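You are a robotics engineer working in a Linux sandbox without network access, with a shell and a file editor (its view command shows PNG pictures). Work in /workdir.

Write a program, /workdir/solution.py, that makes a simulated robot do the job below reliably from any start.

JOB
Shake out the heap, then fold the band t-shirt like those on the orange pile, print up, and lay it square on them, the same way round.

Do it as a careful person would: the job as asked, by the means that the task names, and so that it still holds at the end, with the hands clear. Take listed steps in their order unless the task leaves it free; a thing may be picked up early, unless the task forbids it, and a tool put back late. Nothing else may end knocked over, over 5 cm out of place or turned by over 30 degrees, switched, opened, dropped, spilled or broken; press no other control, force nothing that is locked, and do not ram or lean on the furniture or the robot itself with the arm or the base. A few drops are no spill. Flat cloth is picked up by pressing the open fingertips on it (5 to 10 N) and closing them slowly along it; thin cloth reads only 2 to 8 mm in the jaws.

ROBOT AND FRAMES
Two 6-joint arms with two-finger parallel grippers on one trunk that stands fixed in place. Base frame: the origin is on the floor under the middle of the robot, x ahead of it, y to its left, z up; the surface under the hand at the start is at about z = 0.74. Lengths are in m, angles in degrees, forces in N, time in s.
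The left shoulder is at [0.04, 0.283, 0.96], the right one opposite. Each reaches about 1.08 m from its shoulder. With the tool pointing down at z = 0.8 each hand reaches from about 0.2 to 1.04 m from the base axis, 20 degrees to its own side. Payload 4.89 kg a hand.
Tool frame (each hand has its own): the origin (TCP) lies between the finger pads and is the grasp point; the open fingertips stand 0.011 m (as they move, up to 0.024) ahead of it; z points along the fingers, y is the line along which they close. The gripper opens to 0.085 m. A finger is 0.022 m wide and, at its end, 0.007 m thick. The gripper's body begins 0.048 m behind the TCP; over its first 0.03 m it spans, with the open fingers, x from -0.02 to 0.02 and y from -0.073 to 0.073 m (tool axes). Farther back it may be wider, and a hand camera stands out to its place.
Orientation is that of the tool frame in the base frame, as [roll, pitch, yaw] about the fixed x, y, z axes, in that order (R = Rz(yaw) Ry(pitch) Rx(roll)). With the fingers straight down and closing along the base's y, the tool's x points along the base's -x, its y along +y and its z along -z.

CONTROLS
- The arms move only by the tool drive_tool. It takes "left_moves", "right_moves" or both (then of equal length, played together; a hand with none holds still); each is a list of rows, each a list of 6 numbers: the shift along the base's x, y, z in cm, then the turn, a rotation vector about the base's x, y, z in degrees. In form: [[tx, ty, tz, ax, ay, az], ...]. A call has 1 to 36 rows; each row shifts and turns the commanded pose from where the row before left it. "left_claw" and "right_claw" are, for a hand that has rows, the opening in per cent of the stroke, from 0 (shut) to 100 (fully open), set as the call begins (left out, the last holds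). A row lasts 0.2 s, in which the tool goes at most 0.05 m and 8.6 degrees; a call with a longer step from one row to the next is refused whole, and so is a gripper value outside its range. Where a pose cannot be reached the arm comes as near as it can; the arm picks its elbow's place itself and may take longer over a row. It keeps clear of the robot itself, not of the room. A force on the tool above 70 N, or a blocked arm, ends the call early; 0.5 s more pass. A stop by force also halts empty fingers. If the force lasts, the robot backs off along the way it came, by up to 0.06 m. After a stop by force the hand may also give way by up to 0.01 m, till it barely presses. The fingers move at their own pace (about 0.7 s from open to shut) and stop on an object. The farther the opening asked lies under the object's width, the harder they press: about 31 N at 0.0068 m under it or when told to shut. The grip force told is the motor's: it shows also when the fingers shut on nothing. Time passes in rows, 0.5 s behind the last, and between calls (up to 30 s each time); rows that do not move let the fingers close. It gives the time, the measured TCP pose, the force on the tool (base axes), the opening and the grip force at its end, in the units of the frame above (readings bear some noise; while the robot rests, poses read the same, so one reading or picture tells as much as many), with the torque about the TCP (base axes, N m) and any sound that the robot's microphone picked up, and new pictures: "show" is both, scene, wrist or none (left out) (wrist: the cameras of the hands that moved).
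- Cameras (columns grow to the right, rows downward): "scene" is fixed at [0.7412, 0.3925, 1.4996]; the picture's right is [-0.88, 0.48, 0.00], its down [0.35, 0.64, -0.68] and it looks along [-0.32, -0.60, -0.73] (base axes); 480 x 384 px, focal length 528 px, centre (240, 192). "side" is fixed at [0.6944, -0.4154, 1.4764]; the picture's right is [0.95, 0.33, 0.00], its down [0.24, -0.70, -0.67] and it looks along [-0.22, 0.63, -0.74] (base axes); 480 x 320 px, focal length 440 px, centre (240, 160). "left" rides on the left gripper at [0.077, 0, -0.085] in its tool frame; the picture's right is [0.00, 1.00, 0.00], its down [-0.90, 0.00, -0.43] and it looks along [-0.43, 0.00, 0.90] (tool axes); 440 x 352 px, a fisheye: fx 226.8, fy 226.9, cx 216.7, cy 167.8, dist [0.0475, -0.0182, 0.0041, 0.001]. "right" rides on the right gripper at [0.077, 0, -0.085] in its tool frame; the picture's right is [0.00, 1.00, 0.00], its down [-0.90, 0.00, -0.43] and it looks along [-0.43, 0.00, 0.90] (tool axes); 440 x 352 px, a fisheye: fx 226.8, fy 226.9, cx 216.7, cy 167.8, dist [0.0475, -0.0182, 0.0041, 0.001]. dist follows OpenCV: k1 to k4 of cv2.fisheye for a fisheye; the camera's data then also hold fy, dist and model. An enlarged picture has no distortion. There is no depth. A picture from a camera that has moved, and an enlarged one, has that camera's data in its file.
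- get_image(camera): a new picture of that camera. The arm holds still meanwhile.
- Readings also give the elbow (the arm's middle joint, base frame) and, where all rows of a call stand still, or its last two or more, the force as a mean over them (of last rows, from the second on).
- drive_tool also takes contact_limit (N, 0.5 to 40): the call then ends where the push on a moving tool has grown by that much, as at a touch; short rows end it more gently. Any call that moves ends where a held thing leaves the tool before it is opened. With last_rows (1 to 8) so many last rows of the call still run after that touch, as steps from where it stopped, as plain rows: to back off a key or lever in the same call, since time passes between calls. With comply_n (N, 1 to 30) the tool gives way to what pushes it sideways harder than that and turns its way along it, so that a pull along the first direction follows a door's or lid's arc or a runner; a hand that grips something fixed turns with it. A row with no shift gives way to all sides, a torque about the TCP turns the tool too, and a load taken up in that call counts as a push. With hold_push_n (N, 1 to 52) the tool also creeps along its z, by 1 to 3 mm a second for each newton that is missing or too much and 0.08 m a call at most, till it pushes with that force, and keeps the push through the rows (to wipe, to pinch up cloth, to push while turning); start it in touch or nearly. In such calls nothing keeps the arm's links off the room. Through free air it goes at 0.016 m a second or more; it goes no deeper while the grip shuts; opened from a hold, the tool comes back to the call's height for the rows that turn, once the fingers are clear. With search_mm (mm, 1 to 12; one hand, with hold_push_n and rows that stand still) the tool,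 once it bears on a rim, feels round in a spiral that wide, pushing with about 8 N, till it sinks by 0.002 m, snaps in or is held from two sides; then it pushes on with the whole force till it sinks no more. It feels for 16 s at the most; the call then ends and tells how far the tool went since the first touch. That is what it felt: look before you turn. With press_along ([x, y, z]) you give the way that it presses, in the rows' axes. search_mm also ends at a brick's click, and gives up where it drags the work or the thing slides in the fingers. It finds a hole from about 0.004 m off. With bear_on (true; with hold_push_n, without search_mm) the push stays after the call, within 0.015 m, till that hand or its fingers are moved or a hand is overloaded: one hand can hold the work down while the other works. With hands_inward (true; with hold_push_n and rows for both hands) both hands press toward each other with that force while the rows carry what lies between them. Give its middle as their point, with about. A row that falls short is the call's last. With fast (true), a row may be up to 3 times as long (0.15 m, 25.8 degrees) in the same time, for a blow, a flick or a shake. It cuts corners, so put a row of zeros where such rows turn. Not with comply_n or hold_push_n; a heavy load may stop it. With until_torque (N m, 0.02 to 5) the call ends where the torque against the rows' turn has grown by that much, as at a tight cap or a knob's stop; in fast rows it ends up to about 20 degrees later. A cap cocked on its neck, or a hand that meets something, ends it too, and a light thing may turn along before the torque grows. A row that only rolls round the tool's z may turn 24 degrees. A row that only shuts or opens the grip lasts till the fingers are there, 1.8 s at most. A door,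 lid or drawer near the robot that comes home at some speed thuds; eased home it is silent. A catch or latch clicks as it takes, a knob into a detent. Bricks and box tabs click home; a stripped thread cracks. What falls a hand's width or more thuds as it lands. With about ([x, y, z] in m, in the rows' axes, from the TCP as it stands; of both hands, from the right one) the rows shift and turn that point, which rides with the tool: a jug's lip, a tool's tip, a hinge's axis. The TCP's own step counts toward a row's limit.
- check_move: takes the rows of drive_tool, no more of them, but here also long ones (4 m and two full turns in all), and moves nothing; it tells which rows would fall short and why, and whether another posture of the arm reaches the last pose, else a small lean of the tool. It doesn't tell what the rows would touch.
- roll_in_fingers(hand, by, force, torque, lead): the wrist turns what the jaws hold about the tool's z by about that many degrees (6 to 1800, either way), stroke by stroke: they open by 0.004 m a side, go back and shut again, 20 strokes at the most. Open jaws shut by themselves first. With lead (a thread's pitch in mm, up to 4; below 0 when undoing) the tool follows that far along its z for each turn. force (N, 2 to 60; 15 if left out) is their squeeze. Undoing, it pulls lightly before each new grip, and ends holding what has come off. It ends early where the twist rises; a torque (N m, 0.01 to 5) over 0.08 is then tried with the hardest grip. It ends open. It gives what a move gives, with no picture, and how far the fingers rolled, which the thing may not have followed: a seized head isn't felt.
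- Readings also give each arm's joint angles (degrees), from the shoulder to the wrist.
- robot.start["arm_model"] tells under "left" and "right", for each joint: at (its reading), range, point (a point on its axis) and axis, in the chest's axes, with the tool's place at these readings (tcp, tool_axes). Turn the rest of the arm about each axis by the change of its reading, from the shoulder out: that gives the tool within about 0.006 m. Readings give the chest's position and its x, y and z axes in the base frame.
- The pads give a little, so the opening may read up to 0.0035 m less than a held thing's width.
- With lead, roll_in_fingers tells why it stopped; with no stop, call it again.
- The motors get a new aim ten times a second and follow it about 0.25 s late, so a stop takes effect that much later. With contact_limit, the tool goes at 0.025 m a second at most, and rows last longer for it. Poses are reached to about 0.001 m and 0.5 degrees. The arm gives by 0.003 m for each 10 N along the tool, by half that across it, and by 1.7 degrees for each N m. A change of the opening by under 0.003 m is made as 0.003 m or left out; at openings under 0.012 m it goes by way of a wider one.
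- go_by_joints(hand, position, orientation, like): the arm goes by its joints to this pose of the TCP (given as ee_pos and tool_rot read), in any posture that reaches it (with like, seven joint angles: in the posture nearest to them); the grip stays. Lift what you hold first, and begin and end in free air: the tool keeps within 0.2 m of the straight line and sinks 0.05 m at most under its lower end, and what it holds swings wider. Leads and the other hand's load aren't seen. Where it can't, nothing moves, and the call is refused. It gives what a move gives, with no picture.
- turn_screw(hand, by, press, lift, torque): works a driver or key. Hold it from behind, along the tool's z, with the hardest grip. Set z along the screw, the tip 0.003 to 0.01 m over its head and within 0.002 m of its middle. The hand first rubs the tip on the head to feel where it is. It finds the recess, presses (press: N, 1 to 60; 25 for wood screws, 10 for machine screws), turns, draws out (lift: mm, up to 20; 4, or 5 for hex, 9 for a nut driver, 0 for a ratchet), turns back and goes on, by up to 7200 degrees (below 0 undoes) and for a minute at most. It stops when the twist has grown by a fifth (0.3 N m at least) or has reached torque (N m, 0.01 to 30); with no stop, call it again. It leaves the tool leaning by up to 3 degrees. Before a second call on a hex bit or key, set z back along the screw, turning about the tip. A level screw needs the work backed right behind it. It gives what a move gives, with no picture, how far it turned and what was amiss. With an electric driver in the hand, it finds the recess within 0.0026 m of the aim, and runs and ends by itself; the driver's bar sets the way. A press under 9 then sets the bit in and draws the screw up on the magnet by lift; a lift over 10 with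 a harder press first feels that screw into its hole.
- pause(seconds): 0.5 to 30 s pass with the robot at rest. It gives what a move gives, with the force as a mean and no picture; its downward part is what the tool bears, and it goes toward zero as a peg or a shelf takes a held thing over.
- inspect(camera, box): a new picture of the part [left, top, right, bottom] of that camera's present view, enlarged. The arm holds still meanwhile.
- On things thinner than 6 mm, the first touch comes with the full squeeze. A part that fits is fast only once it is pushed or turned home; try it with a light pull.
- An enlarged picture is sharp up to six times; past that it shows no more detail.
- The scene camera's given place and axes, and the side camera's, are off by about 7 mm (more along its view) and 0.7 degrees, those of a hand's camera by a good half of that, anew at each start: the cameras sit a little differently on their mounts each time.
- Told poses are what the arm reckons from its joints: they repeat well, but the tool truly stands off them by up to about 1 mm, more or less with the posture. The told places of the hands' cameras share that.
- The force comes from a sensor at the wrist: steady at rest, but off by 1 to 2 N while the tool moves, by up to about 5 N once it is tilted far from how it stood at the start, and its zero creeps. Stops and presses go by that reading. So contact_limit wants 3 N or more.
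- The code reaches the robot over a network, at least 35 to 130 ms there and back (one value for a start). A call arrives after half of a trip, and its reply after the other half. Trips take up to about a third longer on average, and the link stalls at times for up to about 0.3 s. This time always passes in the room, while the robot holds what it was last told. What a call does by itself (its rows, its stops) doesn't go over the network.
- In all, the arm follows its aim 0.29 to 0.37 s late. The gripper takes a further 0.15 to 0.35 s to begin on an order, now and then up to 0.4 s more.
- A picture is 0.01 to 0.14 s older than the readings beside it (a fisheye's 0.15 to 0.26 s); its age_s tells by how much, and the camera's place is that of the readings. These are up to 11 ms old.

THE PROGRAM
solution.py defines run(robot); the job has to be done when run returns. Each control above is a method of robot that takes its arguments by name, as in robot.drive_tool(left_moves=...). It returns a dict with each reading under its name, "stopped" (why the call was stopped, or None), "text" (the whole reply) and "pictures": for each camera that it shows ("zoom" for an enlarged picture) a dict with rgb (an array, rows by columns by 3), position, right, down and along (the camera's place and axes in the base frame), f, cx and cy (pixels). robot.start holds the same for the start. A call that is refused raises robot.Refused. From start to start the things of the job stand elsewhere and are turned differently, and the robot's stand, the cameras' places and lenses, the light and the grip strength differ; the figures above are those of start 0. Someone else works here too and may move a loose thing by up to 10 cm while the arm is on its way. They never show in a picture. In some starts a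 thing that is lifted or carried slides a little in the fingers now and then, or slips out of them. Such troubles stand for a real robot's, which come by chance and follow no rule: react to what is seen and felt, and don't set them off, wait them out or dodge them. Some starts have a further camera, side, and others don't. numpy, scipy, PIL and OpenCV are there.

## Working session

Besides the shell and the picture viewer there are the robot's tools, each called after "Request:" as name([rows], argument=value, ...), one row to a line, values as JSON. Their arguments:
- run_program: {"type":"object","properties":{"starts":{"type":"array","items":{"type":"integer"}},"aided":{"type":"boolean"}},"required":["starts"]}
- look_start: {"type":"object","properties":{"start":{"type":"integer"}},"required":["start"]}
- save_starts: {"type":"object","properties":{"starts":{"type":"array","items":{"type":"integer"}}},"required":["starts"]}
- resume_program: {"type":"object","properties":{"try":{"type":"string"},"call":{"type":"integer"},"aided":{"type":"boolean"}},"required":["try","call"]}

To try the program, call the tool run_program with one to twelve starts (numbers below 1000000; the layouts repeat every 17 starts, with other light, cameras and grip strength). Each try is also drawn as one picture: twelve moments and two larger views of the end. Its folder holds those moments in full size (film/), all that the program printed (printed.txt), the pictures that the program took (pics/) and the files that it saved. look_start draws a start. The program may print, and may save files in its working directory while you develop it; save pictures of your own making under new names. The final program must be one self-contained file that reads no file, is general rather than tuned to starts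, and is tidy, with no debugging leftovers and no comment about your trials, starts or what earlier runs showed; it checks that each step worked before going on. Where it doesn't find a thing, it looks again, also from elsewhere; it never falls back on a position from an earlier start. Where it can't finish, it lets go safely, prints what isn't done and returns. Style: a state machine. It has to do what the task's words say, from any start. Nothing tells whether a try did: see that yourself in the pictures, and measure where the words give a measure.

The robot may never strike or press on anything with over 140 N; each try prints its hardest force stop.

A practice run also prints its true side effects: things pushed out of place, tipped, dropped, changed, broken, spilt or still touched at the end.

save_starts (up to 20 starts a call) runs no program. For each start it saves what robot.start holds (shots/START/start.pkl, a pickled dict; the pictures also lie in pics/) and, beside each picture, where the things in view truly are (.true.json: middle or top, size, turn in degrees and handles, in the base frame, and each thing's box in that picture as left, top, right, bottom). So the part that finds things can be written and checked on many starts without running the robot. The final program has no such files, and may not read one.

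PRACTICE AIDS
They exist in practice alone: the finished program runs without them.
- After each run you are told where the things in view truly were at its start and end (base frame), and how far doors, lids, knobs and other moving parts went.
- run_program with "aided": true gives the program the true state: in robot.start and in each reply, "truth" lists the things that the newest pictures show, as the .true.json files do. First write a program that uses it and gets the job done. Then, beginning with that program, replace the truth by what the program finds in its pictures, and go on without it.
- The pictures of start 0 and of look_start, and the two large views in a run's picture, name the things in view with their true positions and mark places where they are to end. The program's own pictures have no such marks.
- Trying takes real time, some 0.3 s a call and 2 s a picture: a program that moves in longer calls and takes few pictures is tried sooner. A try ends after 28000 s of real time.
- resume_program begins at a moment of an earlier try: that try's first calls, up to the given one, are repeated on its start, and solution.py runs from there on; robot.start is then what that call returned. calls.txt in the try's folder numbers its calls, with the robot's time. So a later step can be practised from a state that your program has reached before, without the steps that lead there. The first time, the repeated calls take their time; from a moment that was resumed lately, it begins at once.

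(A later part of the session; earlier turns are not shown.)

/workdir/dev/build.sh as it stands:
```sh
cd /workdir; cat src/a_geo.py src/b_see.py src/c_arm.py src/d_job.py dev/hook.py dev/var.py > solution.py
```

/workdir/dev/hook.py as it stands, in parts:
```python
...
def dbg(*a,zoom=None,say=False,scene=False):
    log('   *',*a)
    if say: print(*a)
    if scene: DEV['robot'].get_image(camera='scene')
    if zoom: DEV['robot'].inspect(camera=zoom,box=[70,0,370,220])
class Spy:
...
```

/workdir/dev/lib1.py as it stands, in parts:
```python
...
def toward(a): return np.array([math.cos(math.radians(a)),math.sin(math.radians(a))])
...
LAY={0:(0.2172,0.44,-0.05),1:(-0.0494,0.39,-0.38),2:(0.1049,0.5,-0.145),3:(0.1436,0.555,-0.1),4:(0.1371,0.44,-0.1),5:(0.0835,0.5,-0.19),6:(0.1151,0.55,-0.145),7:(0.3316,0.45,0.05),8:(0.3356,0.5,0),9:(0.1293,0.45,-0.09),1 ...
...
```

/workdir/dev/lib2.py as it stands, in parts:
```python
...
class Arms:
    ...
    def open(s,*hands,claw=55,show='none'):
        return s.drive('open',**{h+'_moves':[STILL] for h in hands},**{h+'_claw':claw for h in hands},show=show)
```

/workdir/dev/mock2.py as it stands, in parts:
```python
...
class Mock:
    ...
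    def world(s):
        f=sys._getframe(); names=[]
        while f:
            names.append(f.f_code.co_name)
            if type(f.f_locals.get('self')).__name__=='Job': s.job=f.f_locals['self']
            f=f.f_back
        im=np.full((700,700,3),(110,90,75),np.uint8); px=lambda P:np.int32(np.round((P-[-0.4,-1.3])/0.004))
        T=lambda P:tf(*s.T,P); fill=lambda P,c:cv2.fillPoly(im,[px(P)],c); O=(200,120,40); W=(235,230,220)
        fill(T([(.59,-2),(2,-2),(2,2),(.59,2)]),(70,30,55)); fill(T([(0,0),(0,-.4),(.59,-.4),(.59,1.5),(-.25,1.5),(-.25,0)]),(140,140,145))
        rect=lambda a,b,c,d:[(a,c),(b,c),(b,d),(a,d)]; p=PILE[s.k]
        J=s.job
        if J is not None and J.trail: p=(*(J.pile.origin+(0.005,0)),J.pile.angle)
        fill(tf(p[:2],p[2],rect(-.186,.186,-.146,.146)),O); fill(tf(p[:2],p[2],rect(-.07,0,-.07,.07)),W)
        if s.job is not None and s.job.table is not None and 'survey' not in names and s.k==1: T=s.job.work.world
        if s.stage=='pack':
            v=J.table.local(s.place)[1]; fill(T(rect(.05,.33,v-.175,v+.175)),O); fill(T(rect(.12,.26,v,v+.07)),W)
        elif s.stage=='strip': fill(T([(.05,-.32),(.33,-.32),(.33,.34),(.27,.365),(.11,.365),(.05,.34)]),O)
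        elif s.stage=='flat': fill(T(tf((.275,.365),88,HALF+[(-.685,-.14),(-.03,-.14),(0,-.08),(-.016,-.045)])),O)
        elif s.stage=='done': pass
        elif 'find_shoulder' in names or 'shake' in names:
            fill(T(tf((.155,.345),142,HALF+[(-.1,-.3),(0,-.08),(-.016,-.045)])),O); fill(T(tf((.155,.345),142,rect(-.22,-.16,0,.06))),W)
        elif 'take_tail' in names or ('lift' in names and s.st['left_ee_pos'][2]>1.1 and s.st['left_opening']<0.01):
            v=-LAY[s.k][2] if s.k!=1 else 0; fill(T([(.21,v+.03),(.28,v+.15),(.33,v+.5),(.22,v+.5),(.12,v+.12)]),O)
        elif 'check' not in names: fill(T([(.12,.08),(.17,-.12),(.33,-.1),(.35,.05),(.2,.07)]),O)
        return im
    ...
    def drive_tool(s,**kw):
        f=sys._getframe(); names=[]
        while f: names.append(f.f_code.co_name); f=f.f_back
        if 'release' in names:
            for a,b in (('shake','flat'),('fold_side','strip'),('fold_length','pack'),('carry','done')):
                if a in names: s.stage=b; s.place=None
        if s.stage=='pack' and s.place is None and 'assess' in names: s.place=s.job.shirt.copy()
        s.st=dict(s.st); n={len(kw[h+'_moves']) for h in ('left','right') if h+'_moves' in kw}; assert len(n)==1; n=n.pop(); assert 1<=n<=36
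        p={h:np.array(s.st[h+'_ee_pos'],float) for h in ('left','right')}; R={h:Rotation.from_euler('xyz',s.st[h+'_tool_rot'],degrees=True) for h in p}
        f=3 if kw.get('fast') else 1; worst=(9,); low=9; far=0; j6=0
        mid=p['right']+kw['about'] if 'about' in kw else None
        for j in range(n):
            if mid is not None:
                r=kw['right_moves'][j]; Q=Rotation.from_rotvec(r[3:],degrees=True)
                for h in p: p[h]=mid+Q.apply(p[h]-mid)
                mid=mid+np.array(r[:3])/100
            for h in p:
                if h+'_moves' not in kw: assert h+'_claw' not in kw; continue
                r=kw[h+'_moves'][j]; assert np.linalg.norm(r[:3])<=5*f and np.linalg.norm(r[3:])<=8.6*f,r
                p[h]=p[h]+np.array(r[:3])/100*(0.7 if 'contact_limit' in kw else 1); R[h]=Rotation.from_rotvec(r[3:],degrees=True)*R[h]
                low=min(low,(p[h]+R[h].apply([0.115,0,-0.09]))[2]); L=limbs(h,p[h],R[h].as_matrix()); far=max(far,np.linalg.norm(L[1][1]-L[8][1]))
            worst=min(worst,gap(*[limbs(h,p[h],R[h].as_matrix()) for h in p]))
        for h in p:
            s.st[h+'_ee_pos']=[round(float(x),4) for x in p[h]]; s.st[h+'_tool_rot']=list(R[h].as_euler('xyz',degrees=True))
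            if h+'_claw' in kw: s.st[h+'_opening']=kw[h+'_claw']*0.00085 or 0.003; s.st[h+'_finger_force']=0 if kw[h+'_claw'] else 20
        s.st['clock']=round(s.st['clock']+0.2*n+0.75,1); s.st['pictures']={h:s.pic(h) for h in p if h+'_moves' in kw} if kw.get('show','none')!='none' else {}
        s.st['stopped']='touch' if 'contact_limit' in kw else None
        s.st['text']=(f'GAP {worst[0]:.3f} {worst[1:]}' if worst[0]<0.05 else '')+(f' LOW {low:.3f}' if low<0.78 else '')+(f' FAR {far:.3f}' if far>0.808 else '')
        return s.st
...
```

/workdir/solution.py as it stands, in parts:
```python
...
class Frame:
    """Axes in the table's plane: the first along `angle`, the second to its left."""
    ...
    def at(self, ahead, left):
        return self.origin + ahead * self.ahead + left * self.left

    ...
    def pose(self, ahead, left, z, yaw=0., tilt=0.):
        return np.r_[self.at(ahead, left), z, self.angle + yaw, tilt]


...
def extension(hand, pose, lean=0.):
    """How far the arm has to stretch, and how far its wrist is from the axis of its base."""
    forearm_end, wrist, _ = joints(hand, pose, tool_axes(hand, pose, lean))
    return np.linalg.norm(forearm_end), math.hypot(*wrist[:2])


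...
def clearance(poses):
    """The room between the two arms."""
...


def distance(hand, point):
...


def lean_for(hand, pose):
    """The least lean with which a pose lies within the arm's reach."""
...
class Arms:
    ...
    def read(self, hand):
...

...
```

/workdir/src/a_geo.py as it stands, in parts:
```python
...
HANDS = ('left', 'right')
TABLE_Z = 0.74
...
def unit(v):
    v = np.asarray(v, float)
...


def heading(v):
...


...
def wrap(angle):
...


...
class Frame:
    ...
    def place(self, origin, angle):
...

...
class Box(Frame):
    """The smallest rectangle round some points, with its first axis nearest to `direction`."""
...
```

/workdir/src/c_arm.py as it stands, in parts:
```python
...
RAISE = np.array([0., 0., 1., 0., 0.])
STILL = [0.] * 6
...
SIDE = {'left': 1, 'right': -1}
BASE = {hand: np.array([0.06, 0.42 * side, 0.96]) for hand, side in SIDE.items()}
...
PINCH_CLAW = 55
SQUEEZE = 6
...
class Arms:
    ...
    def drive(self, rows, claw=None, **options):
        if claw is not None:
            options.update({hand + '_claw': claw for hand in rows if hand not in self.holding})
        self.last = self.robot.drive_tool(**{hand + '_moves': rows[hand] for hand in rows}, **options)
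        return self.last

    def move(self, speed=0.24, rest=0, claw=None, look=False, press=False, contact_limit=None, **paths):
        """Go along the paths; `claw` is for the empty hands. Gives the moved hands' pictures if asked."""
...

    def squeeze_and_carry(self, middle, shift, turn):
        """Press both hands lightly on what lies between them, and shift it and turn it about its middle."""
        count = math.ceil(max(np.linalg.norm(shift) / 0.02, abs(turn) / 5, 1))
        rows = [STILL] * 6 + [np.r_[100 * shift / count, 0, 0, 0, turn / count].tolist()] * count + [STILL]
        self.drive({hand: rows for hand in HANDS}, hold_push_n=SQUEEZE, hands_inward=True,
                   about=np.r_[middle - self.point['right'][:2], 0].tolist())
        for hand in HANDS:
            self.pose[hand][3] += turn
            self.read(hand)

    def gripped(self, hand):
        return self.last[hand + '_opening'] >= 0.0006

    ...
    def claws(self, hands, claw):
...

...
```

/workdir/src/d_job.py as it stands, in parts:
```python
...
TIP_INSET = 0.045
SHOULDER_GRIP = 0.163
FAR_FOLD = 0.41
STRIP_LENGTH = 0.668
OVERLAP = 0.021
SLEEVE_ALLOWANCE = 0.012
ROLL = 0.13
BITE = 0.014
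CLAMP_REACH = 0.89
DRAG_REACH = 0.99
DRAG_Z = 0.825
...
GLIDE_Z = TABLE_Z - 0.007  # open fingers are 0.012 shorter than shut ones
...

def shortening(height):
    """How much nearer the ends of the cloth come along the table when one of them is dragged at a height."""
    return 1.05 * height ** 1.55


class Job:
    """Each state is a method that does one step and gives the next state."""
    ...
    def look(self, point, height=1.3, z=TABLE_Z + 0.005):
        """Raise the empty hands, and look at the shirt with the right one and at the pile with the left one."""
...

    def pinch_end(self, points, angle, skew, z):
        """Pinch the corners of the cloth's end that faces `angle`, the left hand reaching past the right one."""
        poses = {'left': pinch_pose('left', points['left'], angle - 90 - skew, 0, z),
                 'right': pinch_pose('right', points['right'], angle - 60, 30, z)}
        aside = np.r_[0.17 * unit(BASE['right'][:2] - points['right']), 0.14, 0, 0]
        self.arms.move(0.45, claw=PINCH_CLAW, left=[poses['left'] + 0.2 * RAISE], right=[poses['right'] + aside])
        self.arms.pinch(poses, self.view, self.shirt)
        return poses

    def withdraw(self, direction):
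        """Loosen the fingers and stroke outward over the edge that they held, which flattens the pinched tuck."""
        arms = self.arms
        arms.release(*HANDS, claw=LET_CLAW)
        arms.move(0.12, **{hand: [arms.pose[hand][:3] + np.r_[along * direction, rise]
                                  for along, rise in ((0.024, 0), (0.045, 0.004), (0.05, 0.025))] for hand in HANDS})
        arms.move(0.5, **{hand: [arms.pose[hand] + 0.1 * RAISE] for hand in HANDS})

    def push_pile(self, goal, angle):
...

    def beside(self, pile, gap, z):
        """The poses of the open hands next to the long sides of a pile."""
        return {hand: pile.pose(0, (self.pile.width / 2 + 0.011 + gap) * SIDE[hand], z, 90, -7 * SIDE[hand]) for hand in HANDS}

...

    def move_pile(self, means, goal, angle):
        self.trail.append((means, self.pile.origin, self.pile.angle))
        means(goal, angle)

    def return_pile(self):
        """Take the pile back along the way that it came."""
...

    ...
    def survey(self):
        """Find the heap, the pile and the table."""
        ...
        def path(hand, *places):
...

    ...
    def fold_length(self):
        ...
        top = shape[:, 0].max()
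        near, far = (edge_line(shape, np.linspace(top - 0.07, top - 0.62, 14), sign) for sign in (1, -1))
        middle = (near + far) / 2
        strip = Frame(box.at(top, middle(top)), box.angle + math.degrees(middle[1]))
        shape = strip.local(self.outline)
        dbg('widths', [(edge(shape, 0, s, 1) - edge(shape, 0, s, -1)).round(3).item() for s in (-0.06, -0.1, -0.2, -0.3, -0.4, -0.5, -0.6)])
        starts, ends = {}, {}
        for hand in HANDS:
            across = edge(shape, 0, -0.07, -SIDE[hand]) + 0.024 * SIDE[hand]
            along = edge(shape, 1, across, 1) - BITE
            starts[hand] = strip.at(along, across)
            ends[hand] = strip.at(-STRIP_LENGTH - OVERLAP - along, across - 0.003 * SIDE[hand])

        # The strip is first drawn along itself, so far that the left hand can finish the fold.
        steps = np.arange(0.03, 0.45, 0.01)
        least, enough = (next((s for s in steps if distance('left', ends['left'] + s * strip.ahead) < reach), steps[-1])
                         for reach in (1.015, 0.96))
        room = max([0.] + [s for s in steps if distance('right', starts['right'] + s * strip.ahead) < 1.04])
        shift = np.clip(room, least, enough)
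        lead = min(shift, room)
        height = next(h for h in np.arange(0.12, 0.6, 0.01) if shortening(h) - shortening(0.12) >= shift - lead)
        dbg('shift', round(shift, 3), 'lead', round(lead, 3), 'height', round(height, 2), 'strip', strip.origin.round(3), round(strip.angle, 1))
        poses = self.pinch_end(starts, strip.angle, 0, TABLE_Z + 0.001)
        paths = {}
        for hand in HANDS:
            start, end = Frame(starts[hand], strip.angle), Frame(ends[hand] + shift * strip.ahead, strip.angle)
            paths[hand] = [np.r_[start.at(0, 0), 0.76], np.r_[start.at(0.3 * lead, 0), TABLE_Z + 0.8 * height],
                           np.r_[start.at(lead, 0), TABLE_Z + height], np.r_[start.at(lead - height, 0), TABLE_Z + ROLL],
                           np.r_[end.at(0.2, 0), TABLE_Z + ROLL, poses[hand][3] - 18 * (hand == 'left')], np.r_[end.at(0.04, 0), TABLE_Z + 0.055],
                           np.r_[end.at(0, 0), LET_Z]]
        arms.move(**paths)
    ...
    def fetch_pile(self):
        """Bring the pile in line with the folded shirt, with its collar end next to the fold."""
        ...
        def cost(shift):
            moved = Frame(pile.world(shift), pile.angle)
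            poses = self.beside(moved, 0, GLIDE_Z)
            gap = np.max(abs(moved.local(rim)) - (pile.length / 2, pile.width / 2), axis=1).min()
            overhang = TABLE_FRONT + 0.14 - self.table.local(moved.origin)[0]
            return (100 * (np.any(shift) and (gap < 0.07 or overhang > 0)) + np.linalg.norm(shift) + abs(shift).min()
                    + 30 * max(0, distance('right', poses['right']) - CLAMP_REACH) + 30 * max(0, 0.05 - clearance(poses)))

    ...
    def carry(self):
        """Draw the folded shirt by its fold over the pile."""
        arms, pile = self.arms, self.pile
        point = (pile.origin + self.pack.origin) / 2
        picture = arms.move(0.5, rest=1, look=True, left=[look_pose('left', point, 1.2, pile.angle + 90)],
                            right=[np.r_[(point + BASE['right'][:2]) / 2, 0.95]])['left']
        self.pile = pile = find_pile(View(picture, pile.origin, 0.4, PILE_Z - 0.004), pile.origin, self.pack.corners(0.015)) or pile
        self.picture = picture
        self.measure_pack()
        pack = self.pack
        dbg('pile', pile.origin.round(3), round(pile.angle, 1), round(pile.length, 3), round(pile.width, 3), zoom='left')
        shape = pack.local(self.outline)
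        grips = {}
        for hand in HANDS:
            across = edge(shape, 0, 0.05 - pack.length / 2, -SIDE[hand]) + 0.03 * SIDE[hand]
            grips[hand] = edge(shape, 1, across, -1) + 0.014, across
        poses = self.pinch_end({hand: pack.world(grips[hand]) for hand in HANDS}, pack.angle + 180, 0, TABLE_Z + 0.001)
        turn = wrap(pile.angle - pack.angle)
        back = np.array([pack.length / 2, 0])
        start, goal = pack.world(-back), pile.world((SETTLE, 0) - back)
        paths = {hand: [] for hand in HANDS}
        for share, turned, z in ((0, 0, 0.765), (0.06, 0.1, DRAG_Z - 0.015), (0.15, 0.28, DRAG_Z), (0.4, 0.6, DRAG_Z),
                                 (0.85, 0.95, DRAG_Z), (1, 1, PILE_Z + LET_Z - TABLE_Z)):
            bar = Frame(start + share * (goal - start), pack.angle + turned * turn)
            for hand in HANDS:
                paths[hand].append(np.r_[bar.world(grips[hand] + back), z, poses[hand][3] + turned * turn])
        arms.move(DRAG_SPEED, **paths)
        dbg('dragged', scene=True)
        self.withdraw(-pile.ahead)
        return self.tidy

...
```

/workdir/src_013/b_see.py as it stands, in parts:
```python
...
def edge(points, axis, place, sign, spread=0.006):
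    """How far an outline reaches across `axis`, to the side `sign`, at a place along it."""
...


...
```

```bash
cd /workdir/dev; cat clr.py; grep -n "def carry" -A32 ../src_010/d_job.py | head -60; cat > g5.py <<'EOF'
import numpy as np
g={}; exec(open('/workdir/solution.py').read(),g); globals().update({k:v for k,v in g.items() if not k.startswith('__')})
for p in ([0.41,0.51,0.803,50,30],[0.41,0.51,0.803,60,30],[0.41,0.51,0.803,70,30],[0.41,0.51,0.803,70,36],[0.39,0.56,0.803,50,30]):
    p=np.array(p,float); l=lean_for('right',p); print(p,distance('right',p).round(3),l,extension('right',p,0),extension('right',p,l))
EOF
python g5.py
```

```text
from lib1 import *
def limbs(h,p,R):
    z=R[:,2]; w=p-0.242*z; b=BASE[h]; d=w-b; r=math.hypot(d[0],d[1])
    phi=math.atan2(d[1],d[0])+SIDE[h]*math.asin(min(1,0.134/r))
    n=SIDE[h]*np.array([math.sin(phi),-math.cos(phi),0]); f=np.array([math.cos(phi),math.sin(phi),0])
    a5=SIDE[h]*unit(np.cross(n,z)); w1=w-0.1*a5; q=w1-0.134*n
    s,t=(q-b)@f,(q-b)[2]; D=min(math.hypot(s,t),0.816)
    e=math.atan2(t,s)+math.acos((0.425**2+D*D-0.392**2)/(2*0.425*D)); E=b+0.425*(math.cos(e)*f+math.sin(e)*np.array([0,0,1.]))
    return [(b+0.138*n,E+0.138*n,0.06),(E,q,0.055),(q-0.04*n,w1,0.045),(w1-0.05*a5,w,0.045),(w-0.05*z,p-0.08*z,0.048),(p+R@[0.09,0,-0.11],p+R@[-0.04,0,-0.13],0.03),(p+R@[0,0.04,-0.06],p+R@[0,-0.04,-0.06],0.025),(p-0.06*z,p,0.02),(b-[0,0,0.16],b,0.075)]
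def gap(A,B):
    T=np.linspace(0,1,9)[:,None]; best=(9,)
    for i,(a,b,r) in enumerate(A):
        for j,(c,d,s) in enumerate(B):
            g=np.linalg.norm((a+T*(b-a))[:,None]-(c+T*(d-c))[None],axis=2).min()-r-s
            best=min(best,(g,i,j))
    return best
def lean2(h,pose,least):
    best=(9,0)
    for lean in range(least,100,3):
        s=stretch(h,pose[:3],orient(h,pose,lean)[:,2])
        if s<0.797: return lean,s
        best=min(best,(s,lean))
    return best[1],best[0]
if __name__=='__main__':
  for k in (0,5,6,12,13,16):
    _,X,Y=LAY[k]
    for far in HANDS:
      near=HANDS[1-HANDS.index(far)]
      for un in (0.04,):
        for least in (0,20):
          o=[]
          for v,z in ((0.30,0.77),(0.2,0.95),(0,1.05),(-0.2,0.93),(-0.30,0.79)):
            yaw={'left':-37 if far=='left' else -70,'right':50 if far=='left' else 70}
            P={far:np.r_[X+un+0.21,Y+v,z,yaw[far],0],near:np.r_[X+un,Y+v,z,yaw[near],0]}
            L={h:lean2(h,P[h],least if h==near else 0) for h in P}
            g=gap(*[limbs(h,P[h][:3],orient(h,P[h],L[h][0])) for h in HANDS])
            o.append(f"{g[0]:.2f}({g[1]}{g[2]}) l{L['left'][0]:2d}{'!' if L['left'][1]>0.81 else ' '}r{L['right'][0]:2d}{'!' if L['right'][1]>0.81 else ' '}")
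          print(k,far[0],least,'|'.join(o))
355:    def carry(self):
356-        """Lift the folded shirt by the corners of its fold, and lay it on the pile from the collar's end."""
357-        arms = self.arms
358-        self.look(self.shirt, 1.2)
359-        self.measure_pack()
360-        pile, pack = self.pile, self.pack
361-        dbg('pile', pile.origin.round(3), round(pile.angle, 1), round(pile.length, 3), round(pile.width, 3))
362-        shape = pack.local(self.outline)
363-        back = -pack.length / 2
364-        corners = {}
365-        for hand in HANDS:
366-            across = edge(shape, 0, back + 0.04, SIDE[hand]) - 0.03 * SIDE[hand]
367-            corners[hand] = np.array([edge(shape, 1, across, -1) + 0.014, across])
368-        points = {hand: pack.world(corners[hand]) for hand in HANDS}
369-        bar = Frame((points['left'] + points['right']) / 2, heading(points['left'] - points['right']) - 90)
370-        half = np.linalg.norm(points['left'] - points['right']) / 2
371-        poses = self.pinch_end(points, wrap(bar.angle + 180), 60, TABLE_Z + 0.003)
372-        turn = wrap(pile.angle - bar.angle)
373-
374-        def paths(*places):
375-            return {hand: [np.r_[Frame(middle, bar.angle + share * turn).at(0, half * SIDE[hand]), z,
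376-                                 poses[hand][3] + share * turn, poses[hand][4] * (1 - share) + tilt * (hand == 'right')]
377-                           for middle, z, share, tilt in places] for hand in HANDS}
378-
379-        far, near = pile.length / 2 + 0.03, back + 0.02
380-        above = bar.at(0.1, 0)
381-        arms.move(0.3, rest=3, look=True, **paths((bar.origin, 0.78, 0, 0), (above, 1.1, 0.1, 0), (above, 1.17, 0.3, 0),
382-                  ((above + pile.at(far, 0)) / 2, 1.17, 0.7, 0), (pile.at(far, 0), 1.17, 1, 0)))
383-        dbg('hang', scene=True)
384-        # The right hand tilts on its way, which keeps its wrist off the left shoulder.
385-        arms.move(LAY_SPEED, **paths((pile.at(far - 0.02, 0), 1.145, 1, 0), (pile.at(near + 0.05, 0), PILE_Z + 0.065, 1, 38),
386-                  (pile.at(near, 0), PILE_Z + 0.014, 1, 38)))
387-        self.withdraw(-pile.ahead)
[ 0.41   0.51   0.803 50.    30.   ] 0.994 0 (np.float64(0.7726800540538233), 0.8697040167757093) (np.float64(0.7726800540538233), 0.8697040167757093)
[ 0.41   0.51   0.803 60.    30.   ] 0.994 0 (np.float64(0.7665611907071894), 0.8631220762512226) (np.float64(0.7665611907071894), 0.8631220762512226)
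[ 0.41   0.51   0.803 70.    30.   ] 0.994 0 (np.float64(0.764228436088586), 0.8610890900925166) (np.float64(0.764228436088586), 0.8610890900925166)
[ 0.41   0.51   0.803 70.    36.   ] 0.994 0 (np.float64(0.7457259789737882), 0.8378103280296569) (np.float64(0.7457259789737882), 0.8378103280296569)
[ 0.39   0.56   0.803 50.    30.   ] 1.034 6 (np.float64(0.815091338333475), 0.9118863267764371) (np.float64(0.7965382687656694), 0.8885893383022285)
```

```bash
cd /workdir; python - <<'EOF'
s=open('src/d_job.py').read()
a=s.index("        def paths(*places):\n            return {hand: [self.beside"); b=s.index("    def move_pile")
s=s[:a]+'''        def approach():
            paths = {hand: [self.beside(pile, gap, z)[hand] for gap, z in ((0.05, 0.9), (0.035, 0.765), (0.03, GLIDE_Z))]
                     for hand in HANDS}
            paths['right'][0] = aside(paths['right'][0], 0.2, 0.88)
            return paths

        arms.move(0.45, claw=100, **{hand: path[:1] for hand, path in approach().items()})
        arms.move(**{hand: path[1:] + [self.beside(pile, 0.008, GLIDE_Z)[hand]] for hand, path in approach().items()})
        turn = wrap(angle - pile.angle)
        arms.squeeze_and_carry(pile.origin, goal - pile.origin, turn)
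        pile.place(goal, pile.angle + turn)
        arms.move(**{hand: path[::-1] for hand, path in approach().items()})

'''+s[b:]
s=s.replace("across = edge(shape, 0, 0.05 - pack.length / 2, -SIDE[hand]) + 0.03 * SIDE[hand]","across = edge(shape, 0, 0.05 - pack.length / 2, SIDE[hand]) - 0.03 * SIDE[hand]")
s=s.replace('''        aside = np.r_[0.17 * unit(BASE['right'][:2] - points['right']), 0.14, 0, 0]
        self.arms.move(0.45, claw=PINCH_CLAW, left=[poses['left'] + 0.2 * RAISE], right=[poses['right'] + aside])
''','''        self.arms.move(0.45, claw=PINCH_CLAW, left=[poses['left'] + 0.2 * RAISE], right=[aside(poses['right'], 0.17, 0.88)])
''')
s=s.replace('''def shortening(height):''','''def aside(point, way, z):
    """A pose of the right hand, drawn back from a point and tilted, which keeps it clear of the left arm."""
    out = unit(point[:2] - BASE['right'][:2])
    return np.r_[point[:2] - way * out, z, heading(out) - 10, 30]


def shortening(height):''')
s=s.replace("right=[np.r_[(point + BASE['right'][:2]) / 2, 0.95]])['left']","right=[aside(point, 0.3, 0.9)])['left']")
open('src/d_job.py','w').write(s)
EOF
cat > dev/ms.sh <<'EOF'
cd /workdir/dev; python mock2.py "$@" 2>&1 | python -c "
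import sys,re
for l in sys.stdin:
    m=re.search(r'GAP (-?[\d.]+)',l)
    if 'clock' in l or 'place' in l or 'Error' in l or 'line' in l or 'TROUBLE' in l or 'LOW' in l or 'FAR' in l or (m and float(m[1])<0.038): print(l.rstrip()[:150])
"
EOF
sh dev/build.sh; sh dev/ms.sh 0 3 5 10 12 13 15
```

```text
0 clock 136.9 cpu 1.4
    * pile [0.47  0.592] -18.1 0.358 0.279 shift [ 0.   -0.06] 0.06 place [0.606 0.305] -86.7
    [53] fetch_pile/move_pile/swing_pi ... ff 0 GAP -0.009 (0, 4)
    [65] carry/withdraw n1 clk 113.5 ( ... ff 0 GAP 0.031 (0, 4)
    [67] tidy/return_pile/swing_pile n ... ff 0 GAP -0.003 (0, 4)
    [68] tidy/return_pile/swing_pile n ... ff 0 GAP -0.009 (0, 4)
3 clock 138.9 cpu 1.5
    * pile [0.539 0.501] 11.8 0.356 0.282 shift [-0.02 -0.04] 0.056 place [0.617 0.369] -70.3
    [53] fetch_pile/move_pile/swing_pi ... ff 0 GAP 0.019 (0, 4)
    [65] carry/withdraw n1 clk 114.5 ( ... ff 0 GAP 0.034 (0, 3)
    [67] tidy/return_pile/swing_pile n ... ff 0 GAP 0.011 (0, 4)
    [68] tidy/return_pile/swing_pile n ... ff 0 GAP 0.026 (0, 4)
5 clock 118.5 cpu 1.4
    * pile [0.479 0.366] -9.4 0.356 0.281 shift [0. 0.] 0.0 place [0.564 0.381] -70.3
    [48] fetch_pile/move_pile/swing_pi ... ff 0 GAP 0.003 (0, 4)
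    [56] carry n19 clk 100.5 (+4.5) re ... ff 20 GAP 0.027 (0, 4)
    [58] carry/withdraw/release/claws ... ff 0 GAP 0.027 (0, 4)
    [59] carry/withdraw n3 clk 102.8 ( ... ff 0 GAP 0.006 (0, 3)
    [60] carry/withdraw n1 clk 103.8 ( ... ff 0 GAP -0.007 (0, 3)
    [62] tidy/return_pile/swing_pile n ... ff 0 GAP -0.019 (0, 4)
    [63] tidy/return_pile/swing_pile n ... ff 0 GAP 0.010 (0, 4)
10 clock 142.6 cpu 1.5
    * pile [0.515 0.648] 16.3 0.358 0.28 shift [-0.04 -0.2 ] 0.242 place [0.565 0.388] -70.3
    [53] fetch_pile/move_pile/swing_pi ... ff 0 GAP -0.000 (0, 4)
    [61] carry n19 clk 112.5 (+4.5) re ... ff 20 GAP 0.028 (0, 4)
    [63] carry/withdraw/release/claws ... ff 0 GAP 0.028 (0, 4)
    [64] carry/withdraw n3 clk 114.8 ( ... ff 0 GAP 0.006 (0, 3)
    [65] carry/withdraw n1 clk 115.8 ( ... ff 0 GAP -0.007 (0, 3)
    [67] tidy/return_pile/swing_pile n ... ff 0 GAP -0.020 (0, 4)
    [68] tidy/return_pile/swing_pile n ... ff 0 GAP 0.008 (0, 4)
12 clock 138.2 cpu 1.4
    * pile [0.449 0.672] -3.2 0.357 0.282 shift [ 0.   -0.14] 0.14 place [0.564 0.388] -70.3
    [53] fetch_pile/move_pile/swing_pi ... ff 0 GAP -0.001 (0, 4)
    [61] carry n19 clk 111.0 (+4.5) re ... ff 20 GAP 0.027 (0, 4)
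    [63] carry/withdraw/release/claws ... ff 0 GAP 0.028 (0, 4)
    [64] carry/withdraw n3 clk 113.3 ( ... ff 0 GAP 0.005 (0, 3)
    [65] carry/withdraw n1 clk 114.2 ( ... ff 0 GAP -0.004 (0, 3)
    [67] tidy/return_pile/swing_pile n ... ff 0 GAP -0.021 (0, 4)
    [68] tidy/return_pile/swing_pile n ... ff 0 GAP 0.007 (0, 4)
13 clock 140.8 cpu 1.6
    * pile [0.461 0.724] 0.0 0.351 0.273 shift [ 0.   -0.22] 0.22 place [0.579 0.348] -80.2
    [53] fetch_pile/move_pile/swing_pi ... ff 0 GAP -0.008 (0, 4)
    [64] carry/withdraw n3 clk 114.5 ( ... ff 0 GAP 0.031 (0, 4)
    [65] carry/withdraw n1 clk 115.5 ( ... ff 0 GAP 0.013 (0, 3)
    [67] tidy/return_pile/swing_pile n ... ff 0 GAP -0.017 (0, 4)
    [68] tidy/return_pile/swing_pile n ... ff 0 GAP -0.008 (0, 4)
15 clock 141.7 cpu 1.5
    * pile [0.473 0.573] 17.9 0.354 0.281 shift [-0.07 -0.03] 0.116 place [0.598 0.325] -83.4
    [53] fetch_pile/move_pile/swing_pi ... ff 0 GAP -0.009 (0, 4)
    [65] carry/withdraw n1 clk 116.0 ( ... ff 0 GAP 0.027 (0, 4)
    [67] tidy/return_pile/swing_pile n ... ff 0 GAP -0.005 (0, 4)
    [68] tidy/return_pile/swing_pile n ... ff 0 GAP -0.004 (0, 4)
```

```bash
cd /workdir/dev; cat > g5.py <<'EOF'
import numpy as np, itertools
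from lib1 import LAY
g={}; exec(open('/workdir/solution.py').read(),g); globals().update({k:v for k,v in g.items() if not k.startswith('__') and k!='LAY'})
for k in (0,5,3,7,12,11,16):
    _,X,Y=LAY[k]
    yend=0.42-np.sqrt(1.01**2-(X+0.30-0.06)**2); cy=max(yend+0.335,Y+0.06)
    print('layout',k,'crease',round(X+0.19,2),round(cy,2))
    for al in (0,12,24,36,48):
        s=0.40+al*0.0006; end=Frame(np.array([X+0.19,cy])-s*toward(-90+al),-90+0.82*al)
        def ev(ly,lt,ry,rt):
            o=[]
            for a,z in ((0.022,0.803),(-0.025,0.807)):
                P={'left':end.pose(a,0.11,z,90+ly,lt),'right':end.pose(a,-0.11,z,120+ry,rt)}
                o.append((clearance(P),extension('right',P['right'])[0]))
            return min(c for c,_ in o),max(e for _,e in o)
        base=ev(0,0,0,30)
        R=[(ev(*c),c) for c in itertools.product((-15,0,15),(-15,0,15,30),(-15,0,15,30),(20,30,38))]
        R=[r for r in R if r[0][1]<0.803]
        b=max(R,key=lambda r:r[0][0]) if R else None
        b2=max([r for r in R if r[1][0]==0 and r[1][2]==0],key=lambda r:r[0][0],default=None)
        print('  al',al,'dist',distance('right',end.at(0.022,-0.11)).round(2),'base',np.round(base,3),'best',b and (np.round(b[0],3),b[1]),'noyaw',b2 and (np.round(b2[0],3),b2[1]))
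EOF
python g5.py | sed 's/array//g'
```

```text
layout 0 crease 0.63 0.01
  al 0 dist 0.93 base [0.063 0.762] best (([0.082, 0.717]), (15, -15, 30, 38)) noyaw (([0.063, 0.762]), (0, 0, 0, 30))
  al 12 dist 0.87 base [0.03  0.698] best (([0.089, 0.659]), (15, -15, 30, 38)) noyaw (([0.055, 0.731]), (0, 0, 0, 20))
  al 24 dist 0.81 base [0.006 0.624] best (([0.094, 0.591]), (-15, -15, 30, 38)) noyaw (([0.024, 0.659]), (0, 0, 0, 20))
  al 36 dist 0.74 base [0.018 0.542] best (([0.073, 0.515]), (-15, -15, 30, 38)) noyaw (([0.024, 0.518]), (0, 15, 0, 38))
  al 48 dist 0.66 base [0.03 0.45] best (([0.07 , 0.432]), (-15, 30, 30, 38)) noyaw (([0.055, 0.426]), (0, 30, 0, 38))
layout 5 crease 0.69 0.07
  al 0 dist 1.01 base [0.068 0.841] best (([0.081, 0.798]), (-15, 0, 30, 38)) noyaw None
  al 12 dist 0.95 base [0.055 0.775] best (([0.09 , 0.738]), (15, -15, 30, 38)) noyaw (([0.055, 0.775]), (0, 0, 0, 30))
  al 24 dist 0.89 base [0.028 0.699] best (([0.099, 0.669]), (15, -15, 30, 38)) noyaw (([0.048, 0.734]), (0, 0, 0, 20))
  al 36 dist 0.81 base [0.02  0.614] best (([0.102, 0.592]), (-15, -15, 30, 38)) noyaw (([0.028, 0.591]), (0, 15, 0, 38))
  al 48 dist 0.73 base [0.034 0.522] best (([0.076, 0.509]), (-15, 0, 30, 38)) noyaw (([0.043, 0.497]), (0, 15, 0, 38))
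layout 3 crease 0.75 0.13
  al 0 dist 1.09 base [0.097 0.924] best None noyaw None
  al 12 dist 1.04 base [0.07  0.856] best None noyaw None
  al 24 dist 0.97 base [0.051 0.779] best (([0.101, 0.752]), (15, -15, 30, 38)) noyaw (([0.051, 0.779]), (0, 0, 0, 30))
  al 36 dist 0.89 base [0.03  0.694] best (([0.113, 0.675]), (-15, -15, 30, 38)) noyaw (([0.041, 0.73 ]), (0, 0, 0, 20))
  al 48 dist 0.81 base [0.043 0.601] best (([0.109, 0.591]), (-15, -15, 30, 38)) noyaw (([0.049, 0.576]), (0, 0, 0, 38))
layout 7 crease 0.64 0.11
  al 0 dist 1.02 base [0.059 0.859] best None noyaw None
  al 12 dist 0.97 base [0.037 0.797] best (([0.077, 0.756]), (-15, 0, 30, 38)) noyaw (([0.037, 0.797]), (0, 0, 0, 30))
  al 24 dist 0.91 base [-0.015  0.725] best (([0.056, 0.69 ]), (-15, 0, 30, 38)) noyaw (([-0.003,  0.758]), (0, 0, 0, 20))
  al 36 dist 0.84 base [-0.043  0.643] best (([0.039, 0.616]), (-15, -15, 30, 38)) noyaw (([-0.028,  0.679]), (0, 15, 0, 20))
  al 48 dist 0.75 base [-0.043  0.553] best (([0.018, 0.534]), (0, 30, 30, 38)) noyaw (([-0.027,  0.529]), (0, 30, 0, 38))
layout 12 crease 0.69 0.16
  al 0 dist 1.09 base [0.088 0.925] best None noyaw None
  al 12 dist 1.04 base [0.051 0.861] best None noyaw None
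  al 24 dist 0.97 base [0.017 0.787] best (([0.079, 0.756]), (-15, 0, 30, 38)) noyaw (([0.017, 0.787]), (0, 0, 0, 30))
  al 36 dist 0.9 base [-0.023  0.704] best (([0.061, 0.68 ]), (-15, 0, 30, 38)) noyaw (([-0.012,  0.74 ]), (0, 0, 0, 20))
  al 48 dist 0.82 base [-0.021  0.613] best (([0.041, 0.598]), (-15, -15, 30, 38)) noyaw (([-0.015,  0.589]), (0, 30, 0, 38))
layout 11 crease 0.74 0.13
  al 0 dist 1.09 base [0.098 0.916] best None noyaw None
  al 12 dist 1.03 base [0.067 0.849] best None noyaw None
  al 24 dist 0.96 base [0.048 0.772] best (([0.102, 0.744]), (15, -15, 30, 38)) noyaw (([0.048, 0.772]), (0, 0, 0, 30))
  al 36 dist 0.88 base [0.028 0.686] best (([0.112, 0.667]), (-15, -15, 30, 38)) noyaw (([0.04 , 0.723]), (0, 0, 0, 20))
  al 48 dist 0.8 base [0.043 0.593] best (([0.106, 0.583]), (-15, -15, 30, 38)) noyaw (([0.048, 0.568]), (0, 0, 0, 38))
layout 16 crease 0.83 0.26
  al 0 dist 1.25 base [0.055 1.077] best None noyaw None
  al 12 dist 1.19 base [0.093 1.009] best None noyaw None
  al 24 dist 1.12 base [0.092 0.931] best None noyaw None
  al 36 dist 1.04 base [0.06  0.844] best None noyaw None
  al 48 dist 0.96 base [0.053 0.751] best (([0.123, 0.746]), (-15, -15, 30, 38)) noyaw (([0.053, 0.751]), (0, 0, 0, 30))
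```

```bash
cd /workdir; python - <<'EOF'
s=open('src/d_job.py').read()
a=s.index("    def beside(self"); b=s.index("    def move_pile")
s=s[:a]+'''    def beside(self, pile, gap, height=0.):
        """The poses of the open left hand and the shut right one next to the long sides of a pile."""
        across = self.pile.width / 2 + 0.011 + gap
        return {'left': pile.pose(0, across, GLIDE_Z + height, 90, -7),
                'right': aside(pile.at(0, -across), 0, TABLE_Z + 0.004 + height, CLAMP_TILT)}

    def swing_pile(self, goal, angle):
        """Slide and turn the pile on the table between both hands."""
        arms, pile = self.arms, self.pile

        def paths(*poses):
            return {hand: [pose[hand] for pose in poses] for hand in HANDS}

        def above():
            poses = self.beside(pile, 0.05, 0.16)
            return dict(poses, right=aside(poses['right'], 0.2, 0.88))

        arms.move(0.45, claw={'left': 100, 'right': 0}, **paths(above()))
        arms.move(**paths(self.beside(pile, 0.035, 0.04), self.beside(pile, 0.03), self.beside(pile, 0.008)))
        turn, shift = wrap(angle - pile.angle), goal - pile.origin
        count = math.ceil(max(np.linalg.norm(shift) / 0.02, abs(turn) / 5, 1))
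        gap = 0.008
        if MODE == 'touch':
            arms.move(contact_limit=8, **paths(self.beside(pile, -0.02)))
            gap = (np.linalg.norm(arms.pose['left'][:2] - arms.pose['right'][:2]) - pile.width) / 2 - 0.011
            dbg('gap', gap)
        way = paths(*(self.beside(Frame(pile.origin + k / count * shift, pile.angle + k / count * turn), gap)
                      for k in range(1, count + 1)))
        if MODE == 'touch':
            arms.move(**way)
        else:
            arms.squeeze_along(**way)
        pile.place(goal, pile.angle + turn)
        arms.move(**paths(self.beside(pile, 0.025, 0.002), self.beside(pile, 0.035, 0.04), above()))

'''+s[b:]
s=s.replace("def aside(point, way, z):","def aside(point, way, z, tilt=30):").replace("heading(out) - 10, 30]","heading(out) - 10, tilt]")
s=s.replace("poses = self.beside(moved, 0, GLIDE_Z)","poses = self.beside(moved, 0)")
s=s.replace("CLAMP_REACH = 0.89\n","CLAMP_REACH = 0.96\nCLAMP_TILT = 25\nMODE = 'touch'\n")
s=s.replace("def pinch_end(self, points, angle, skew, z):","def pinch_end(self, points, angle, skew):")
s=s.replace("angle - 90 - skew, 0, z)","angle - 90, 0, TABLE_Z + 0.001)").replace("angle - 60, 30, z)","angle - 90 + skew, 30, TABLE_Z + 0.001)")
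s=s.replace("strip.angle, 0, TABLE_Z + 0.001)","strip.angle, 30)").replace("pack.angle + 180, 0, TABLE_Z + 0.001)","pack.angle + 180, 45)")
s=s.replace('''                paths[hand].append(np.r_[bar.world(grips[hand] + back), z, poses[hand][3] + turned * turn])
''','''                grip = poses[hand][3:] + share ** 2 * np.array([15, 6]) * (hand == 'right') + (turned * turn, 0)
                paths[hand].append(np.r_[bar.world(grips[hand] + back), z, grip])
''')
s=s.replace('''        arms.move(0.5, **{hand: [arms.pose[hand] + 0.1 * RAISE] for hand in HANDS})
''','''        arms.move(0.5, left=[arms.pose['left'] + 0.1 * RAISE], right=[aside(arms.pose['right'], 0.15, 0.89)])
''')
# the length fold
s=s.replace('''            across = edge(shape, 0, -0.07, -SIDE[hand]) + 0.024 * SIDE[hand]
            along = edge(shape, 1, across, 1) - BITE
''','''            inset, bite, further = COLLAR_GRIP[hand]
            across = edge(shape, 0, -0.07, -SIDE[hand]) + inset * SIDE[hand]
            along = edge(shape, 1, across, 1) - bite
''').replace("strip.at(-STRIP_LENGTH - OVERLAP - along, across - 0.003 * SIDE[hand])","strip.at(-STRIP_LENGTH - further - along, across - 0.003 * SIDE[hand])")
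s=s.replace("BITE = 0.014\n","COLLAR_GRIP = {'left': (0.018, 0.018, 0.03), 'right': (0.024, 0.013, 0.013)}\n").replace("OVERLAP = 0.021\n","")
s=s.replace("for reach in (1.015, 0.96))","for reach in (1.015, 1.005))")
s=s.replace("SHOULDER_GRIP = 0.163","SHOULDER_GRIP = 0.150")
open('src/d_job.py','w').write(s)

s=open('src/c_arm.py').read()
a=s.index("    def squeeze_and_carry"); b=s.index("    def gripped")
s=s[:a]+'''    def squeeze_along(self, **paths):
        """Press the hands lightly on what lies between them, and take it along their paths."""
        rows = self.rows(paths, 0.24)
        self.drive({hand: [STILL] * 6 + rows[hand] + [STILL] for hand in HANDS}, hold_push_n=SQUEEZE, hands_inward=True)
        for hand in HANDS:
            self.read(hand)

'''+s[b:]
s=s.replace('''            options.update({hand + '_claw': claw for hand in rows if hand not in self.holding})
''','''            claws = claw if isinstance(claw, dict) else dict.fromkeys(rows, claw)
            options.update({hand + '_claw': claws[hand] for hand in rows if hand not in self.holding})
''')
open('src/c_arm.py','w').write(s)
EOF
cat > dev/dry.py <<'EOF'

DV={0:('touch',25),4:('force',25),9:('touch',18),15:('force',18),3:('touch',30),11:('force',30),5:('touch',25),12:('force',25)}
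def run(robot):
    y=robot.start['left_ee_pos'][1]; k=min(LAY,key=lambda k:abs(LAY[k]-y)); DEV['robot']=Spy(robot)
    globals().update(zip(('MODE','CLAMP_TILT'),DV[k])); job=Job(DEV['robot']); job.survey(); arms=job.arms
    def rep(t):
        job.look(job.shirt); p=job.pile; dbg(t,p.origin.round(3),round(p.angle,1),round(p.length,3),round(p.width,3),say=True)
    rep('first')
    T=job.table; X,Y=T.origin; cy=max(0.42-np.sqrt(1.01**2-(X+0.24)**2)+0.335,Y+0.08)
    job.pack=Box(Frame((X+0.19,cy-0.172),-90).world(np.array([[1,1],[1,-1],[-1,-1],[-1,1]])*[0.172,0.138]),-T.left); job.measure_pack=lambda:0
    try:
        job.fetch_pile(); dbg('goal',job.pile.origin.round(3),round(job.pile.angle,1),say=True,scene=True); rep('swung')
        job.return_pile(); rep('back')
    except Trouble as t: dbg('TROUBLE',t,say=True)
EOF
sed -i "s/(0.7 if 'contact_limit' in kw else 1)/(0.7 if kw.get('contact_limit',9)<5 else 0.3 if 'contact_limit' in kw else 1)/" dev/mock2.py
sh dev/build.sh; sh dev/ms.sh 0 3 5 7 10 12 13 15
```

```text
0 clock 136.6 cpu 1.4
    * pile [0.471 0.592] -18.1 0.358 0.279 shift [ 0.01 -0.04] 0.048 place [0.627 0.259] -90.0
3 clock 119.5 cpu 1.4
    [39] fold_length n24 clk 71.8 (+5. ... ff 20 GAP 0.037 (0, 4)
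    * pile [0.539 0.502] 11.8 0.356 0.282 shift [0. 0.] 0.0 place [0.617 0.369] -70.3
5 clock 118.8 cpu 1.4
    * pile [0.479 0.366] -9.4 0.356 0.281 shift [0. 0.] 0.0 place [0.631 0.317] -80.2
7 clock 136.8 cpu 1.5
    * pile [0.46  0.699] -15.1 0.357 0.281 shift [ 0.04 -0.09] 0.141 place [0.579 0.337] -80.2
10 clock 139.8 cpu 1.5
    * pile [0.515 0.648] 16.1 0.358 0.28 shift [ 0.   -0.14] 0.14 place [0.608 0.349] -76.9
12 clock 135.2 cpu 1.4
    * pile [0.449 0.672] -3.2 0.357 0.282 shift [ 0.   -0.06] 0.06 place [0.564 0.388] -70.3
    [54] fetch_pile/move_pile/swing_pi ... ff 20 GAP 0.035 (0, 4)
    [66] carry/withdraw n2 clk 113.2 ( ... ff 0 GAP 0.017 (0, 4)
13 clock 138.6 cpu 1.5
    * pile [0.461 0.724] 0.0 0.351 0.273 shift [ 0.   -0.14] 0.14 place [0.579 0.348] -80.2
    [54] fetch_pile/move_pile/swing_pi ... ff 20 GAP 0.034 (0, 4)
    [66] carry/withdraw n2 clk 114.7 ( ... ff 0 GAP 0.036 (0, 4)
15 clock 139.6 cpu 1.5
    * pile [0.473 0.573] 17.9 0.354 0.281 shift [ 0.   -0.04] 0.04 place [0.637 0.273] -90.0
    [54] fetch_pile/move_pile/swing_pi ... ff 20 GAP 0.033 (0, 4)
```

```bash
cd /workdir; sed -i "s/right=\[aside(arms.pose\['right'\], 0.15, 0.89)\])/right=[np.r_[aside(arms.pose['right'], 0.2, 0.87)[:3]]])/" src/d_job.py; sh dev/build.sh; sh dev/ms.sh 12 13; cat dev/dry.py >> solution.py
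```

```text
12 clock 135.6 cpu 1.4
    * pile [0.449 0.672] -3.2 0.357 0.282 shift [ 0.   -0.06] 0.06 place [0.564 0.388] -70.3
    [54] fetch_pile/move_pile/swing_pi ... ff 20 GAP 0.035 (0, 4)
13 clock 138.2 cpu 1.5
    * pile [0.461 0.724] 0.0 0.351 0.273 shift [ 0.   -0.14] 0.14 place [0.579 0.348] -80.2
    [54] fetch_pile/move_pile/swing_pi ... ff 20 GAP 0.034 (0, 4)
```

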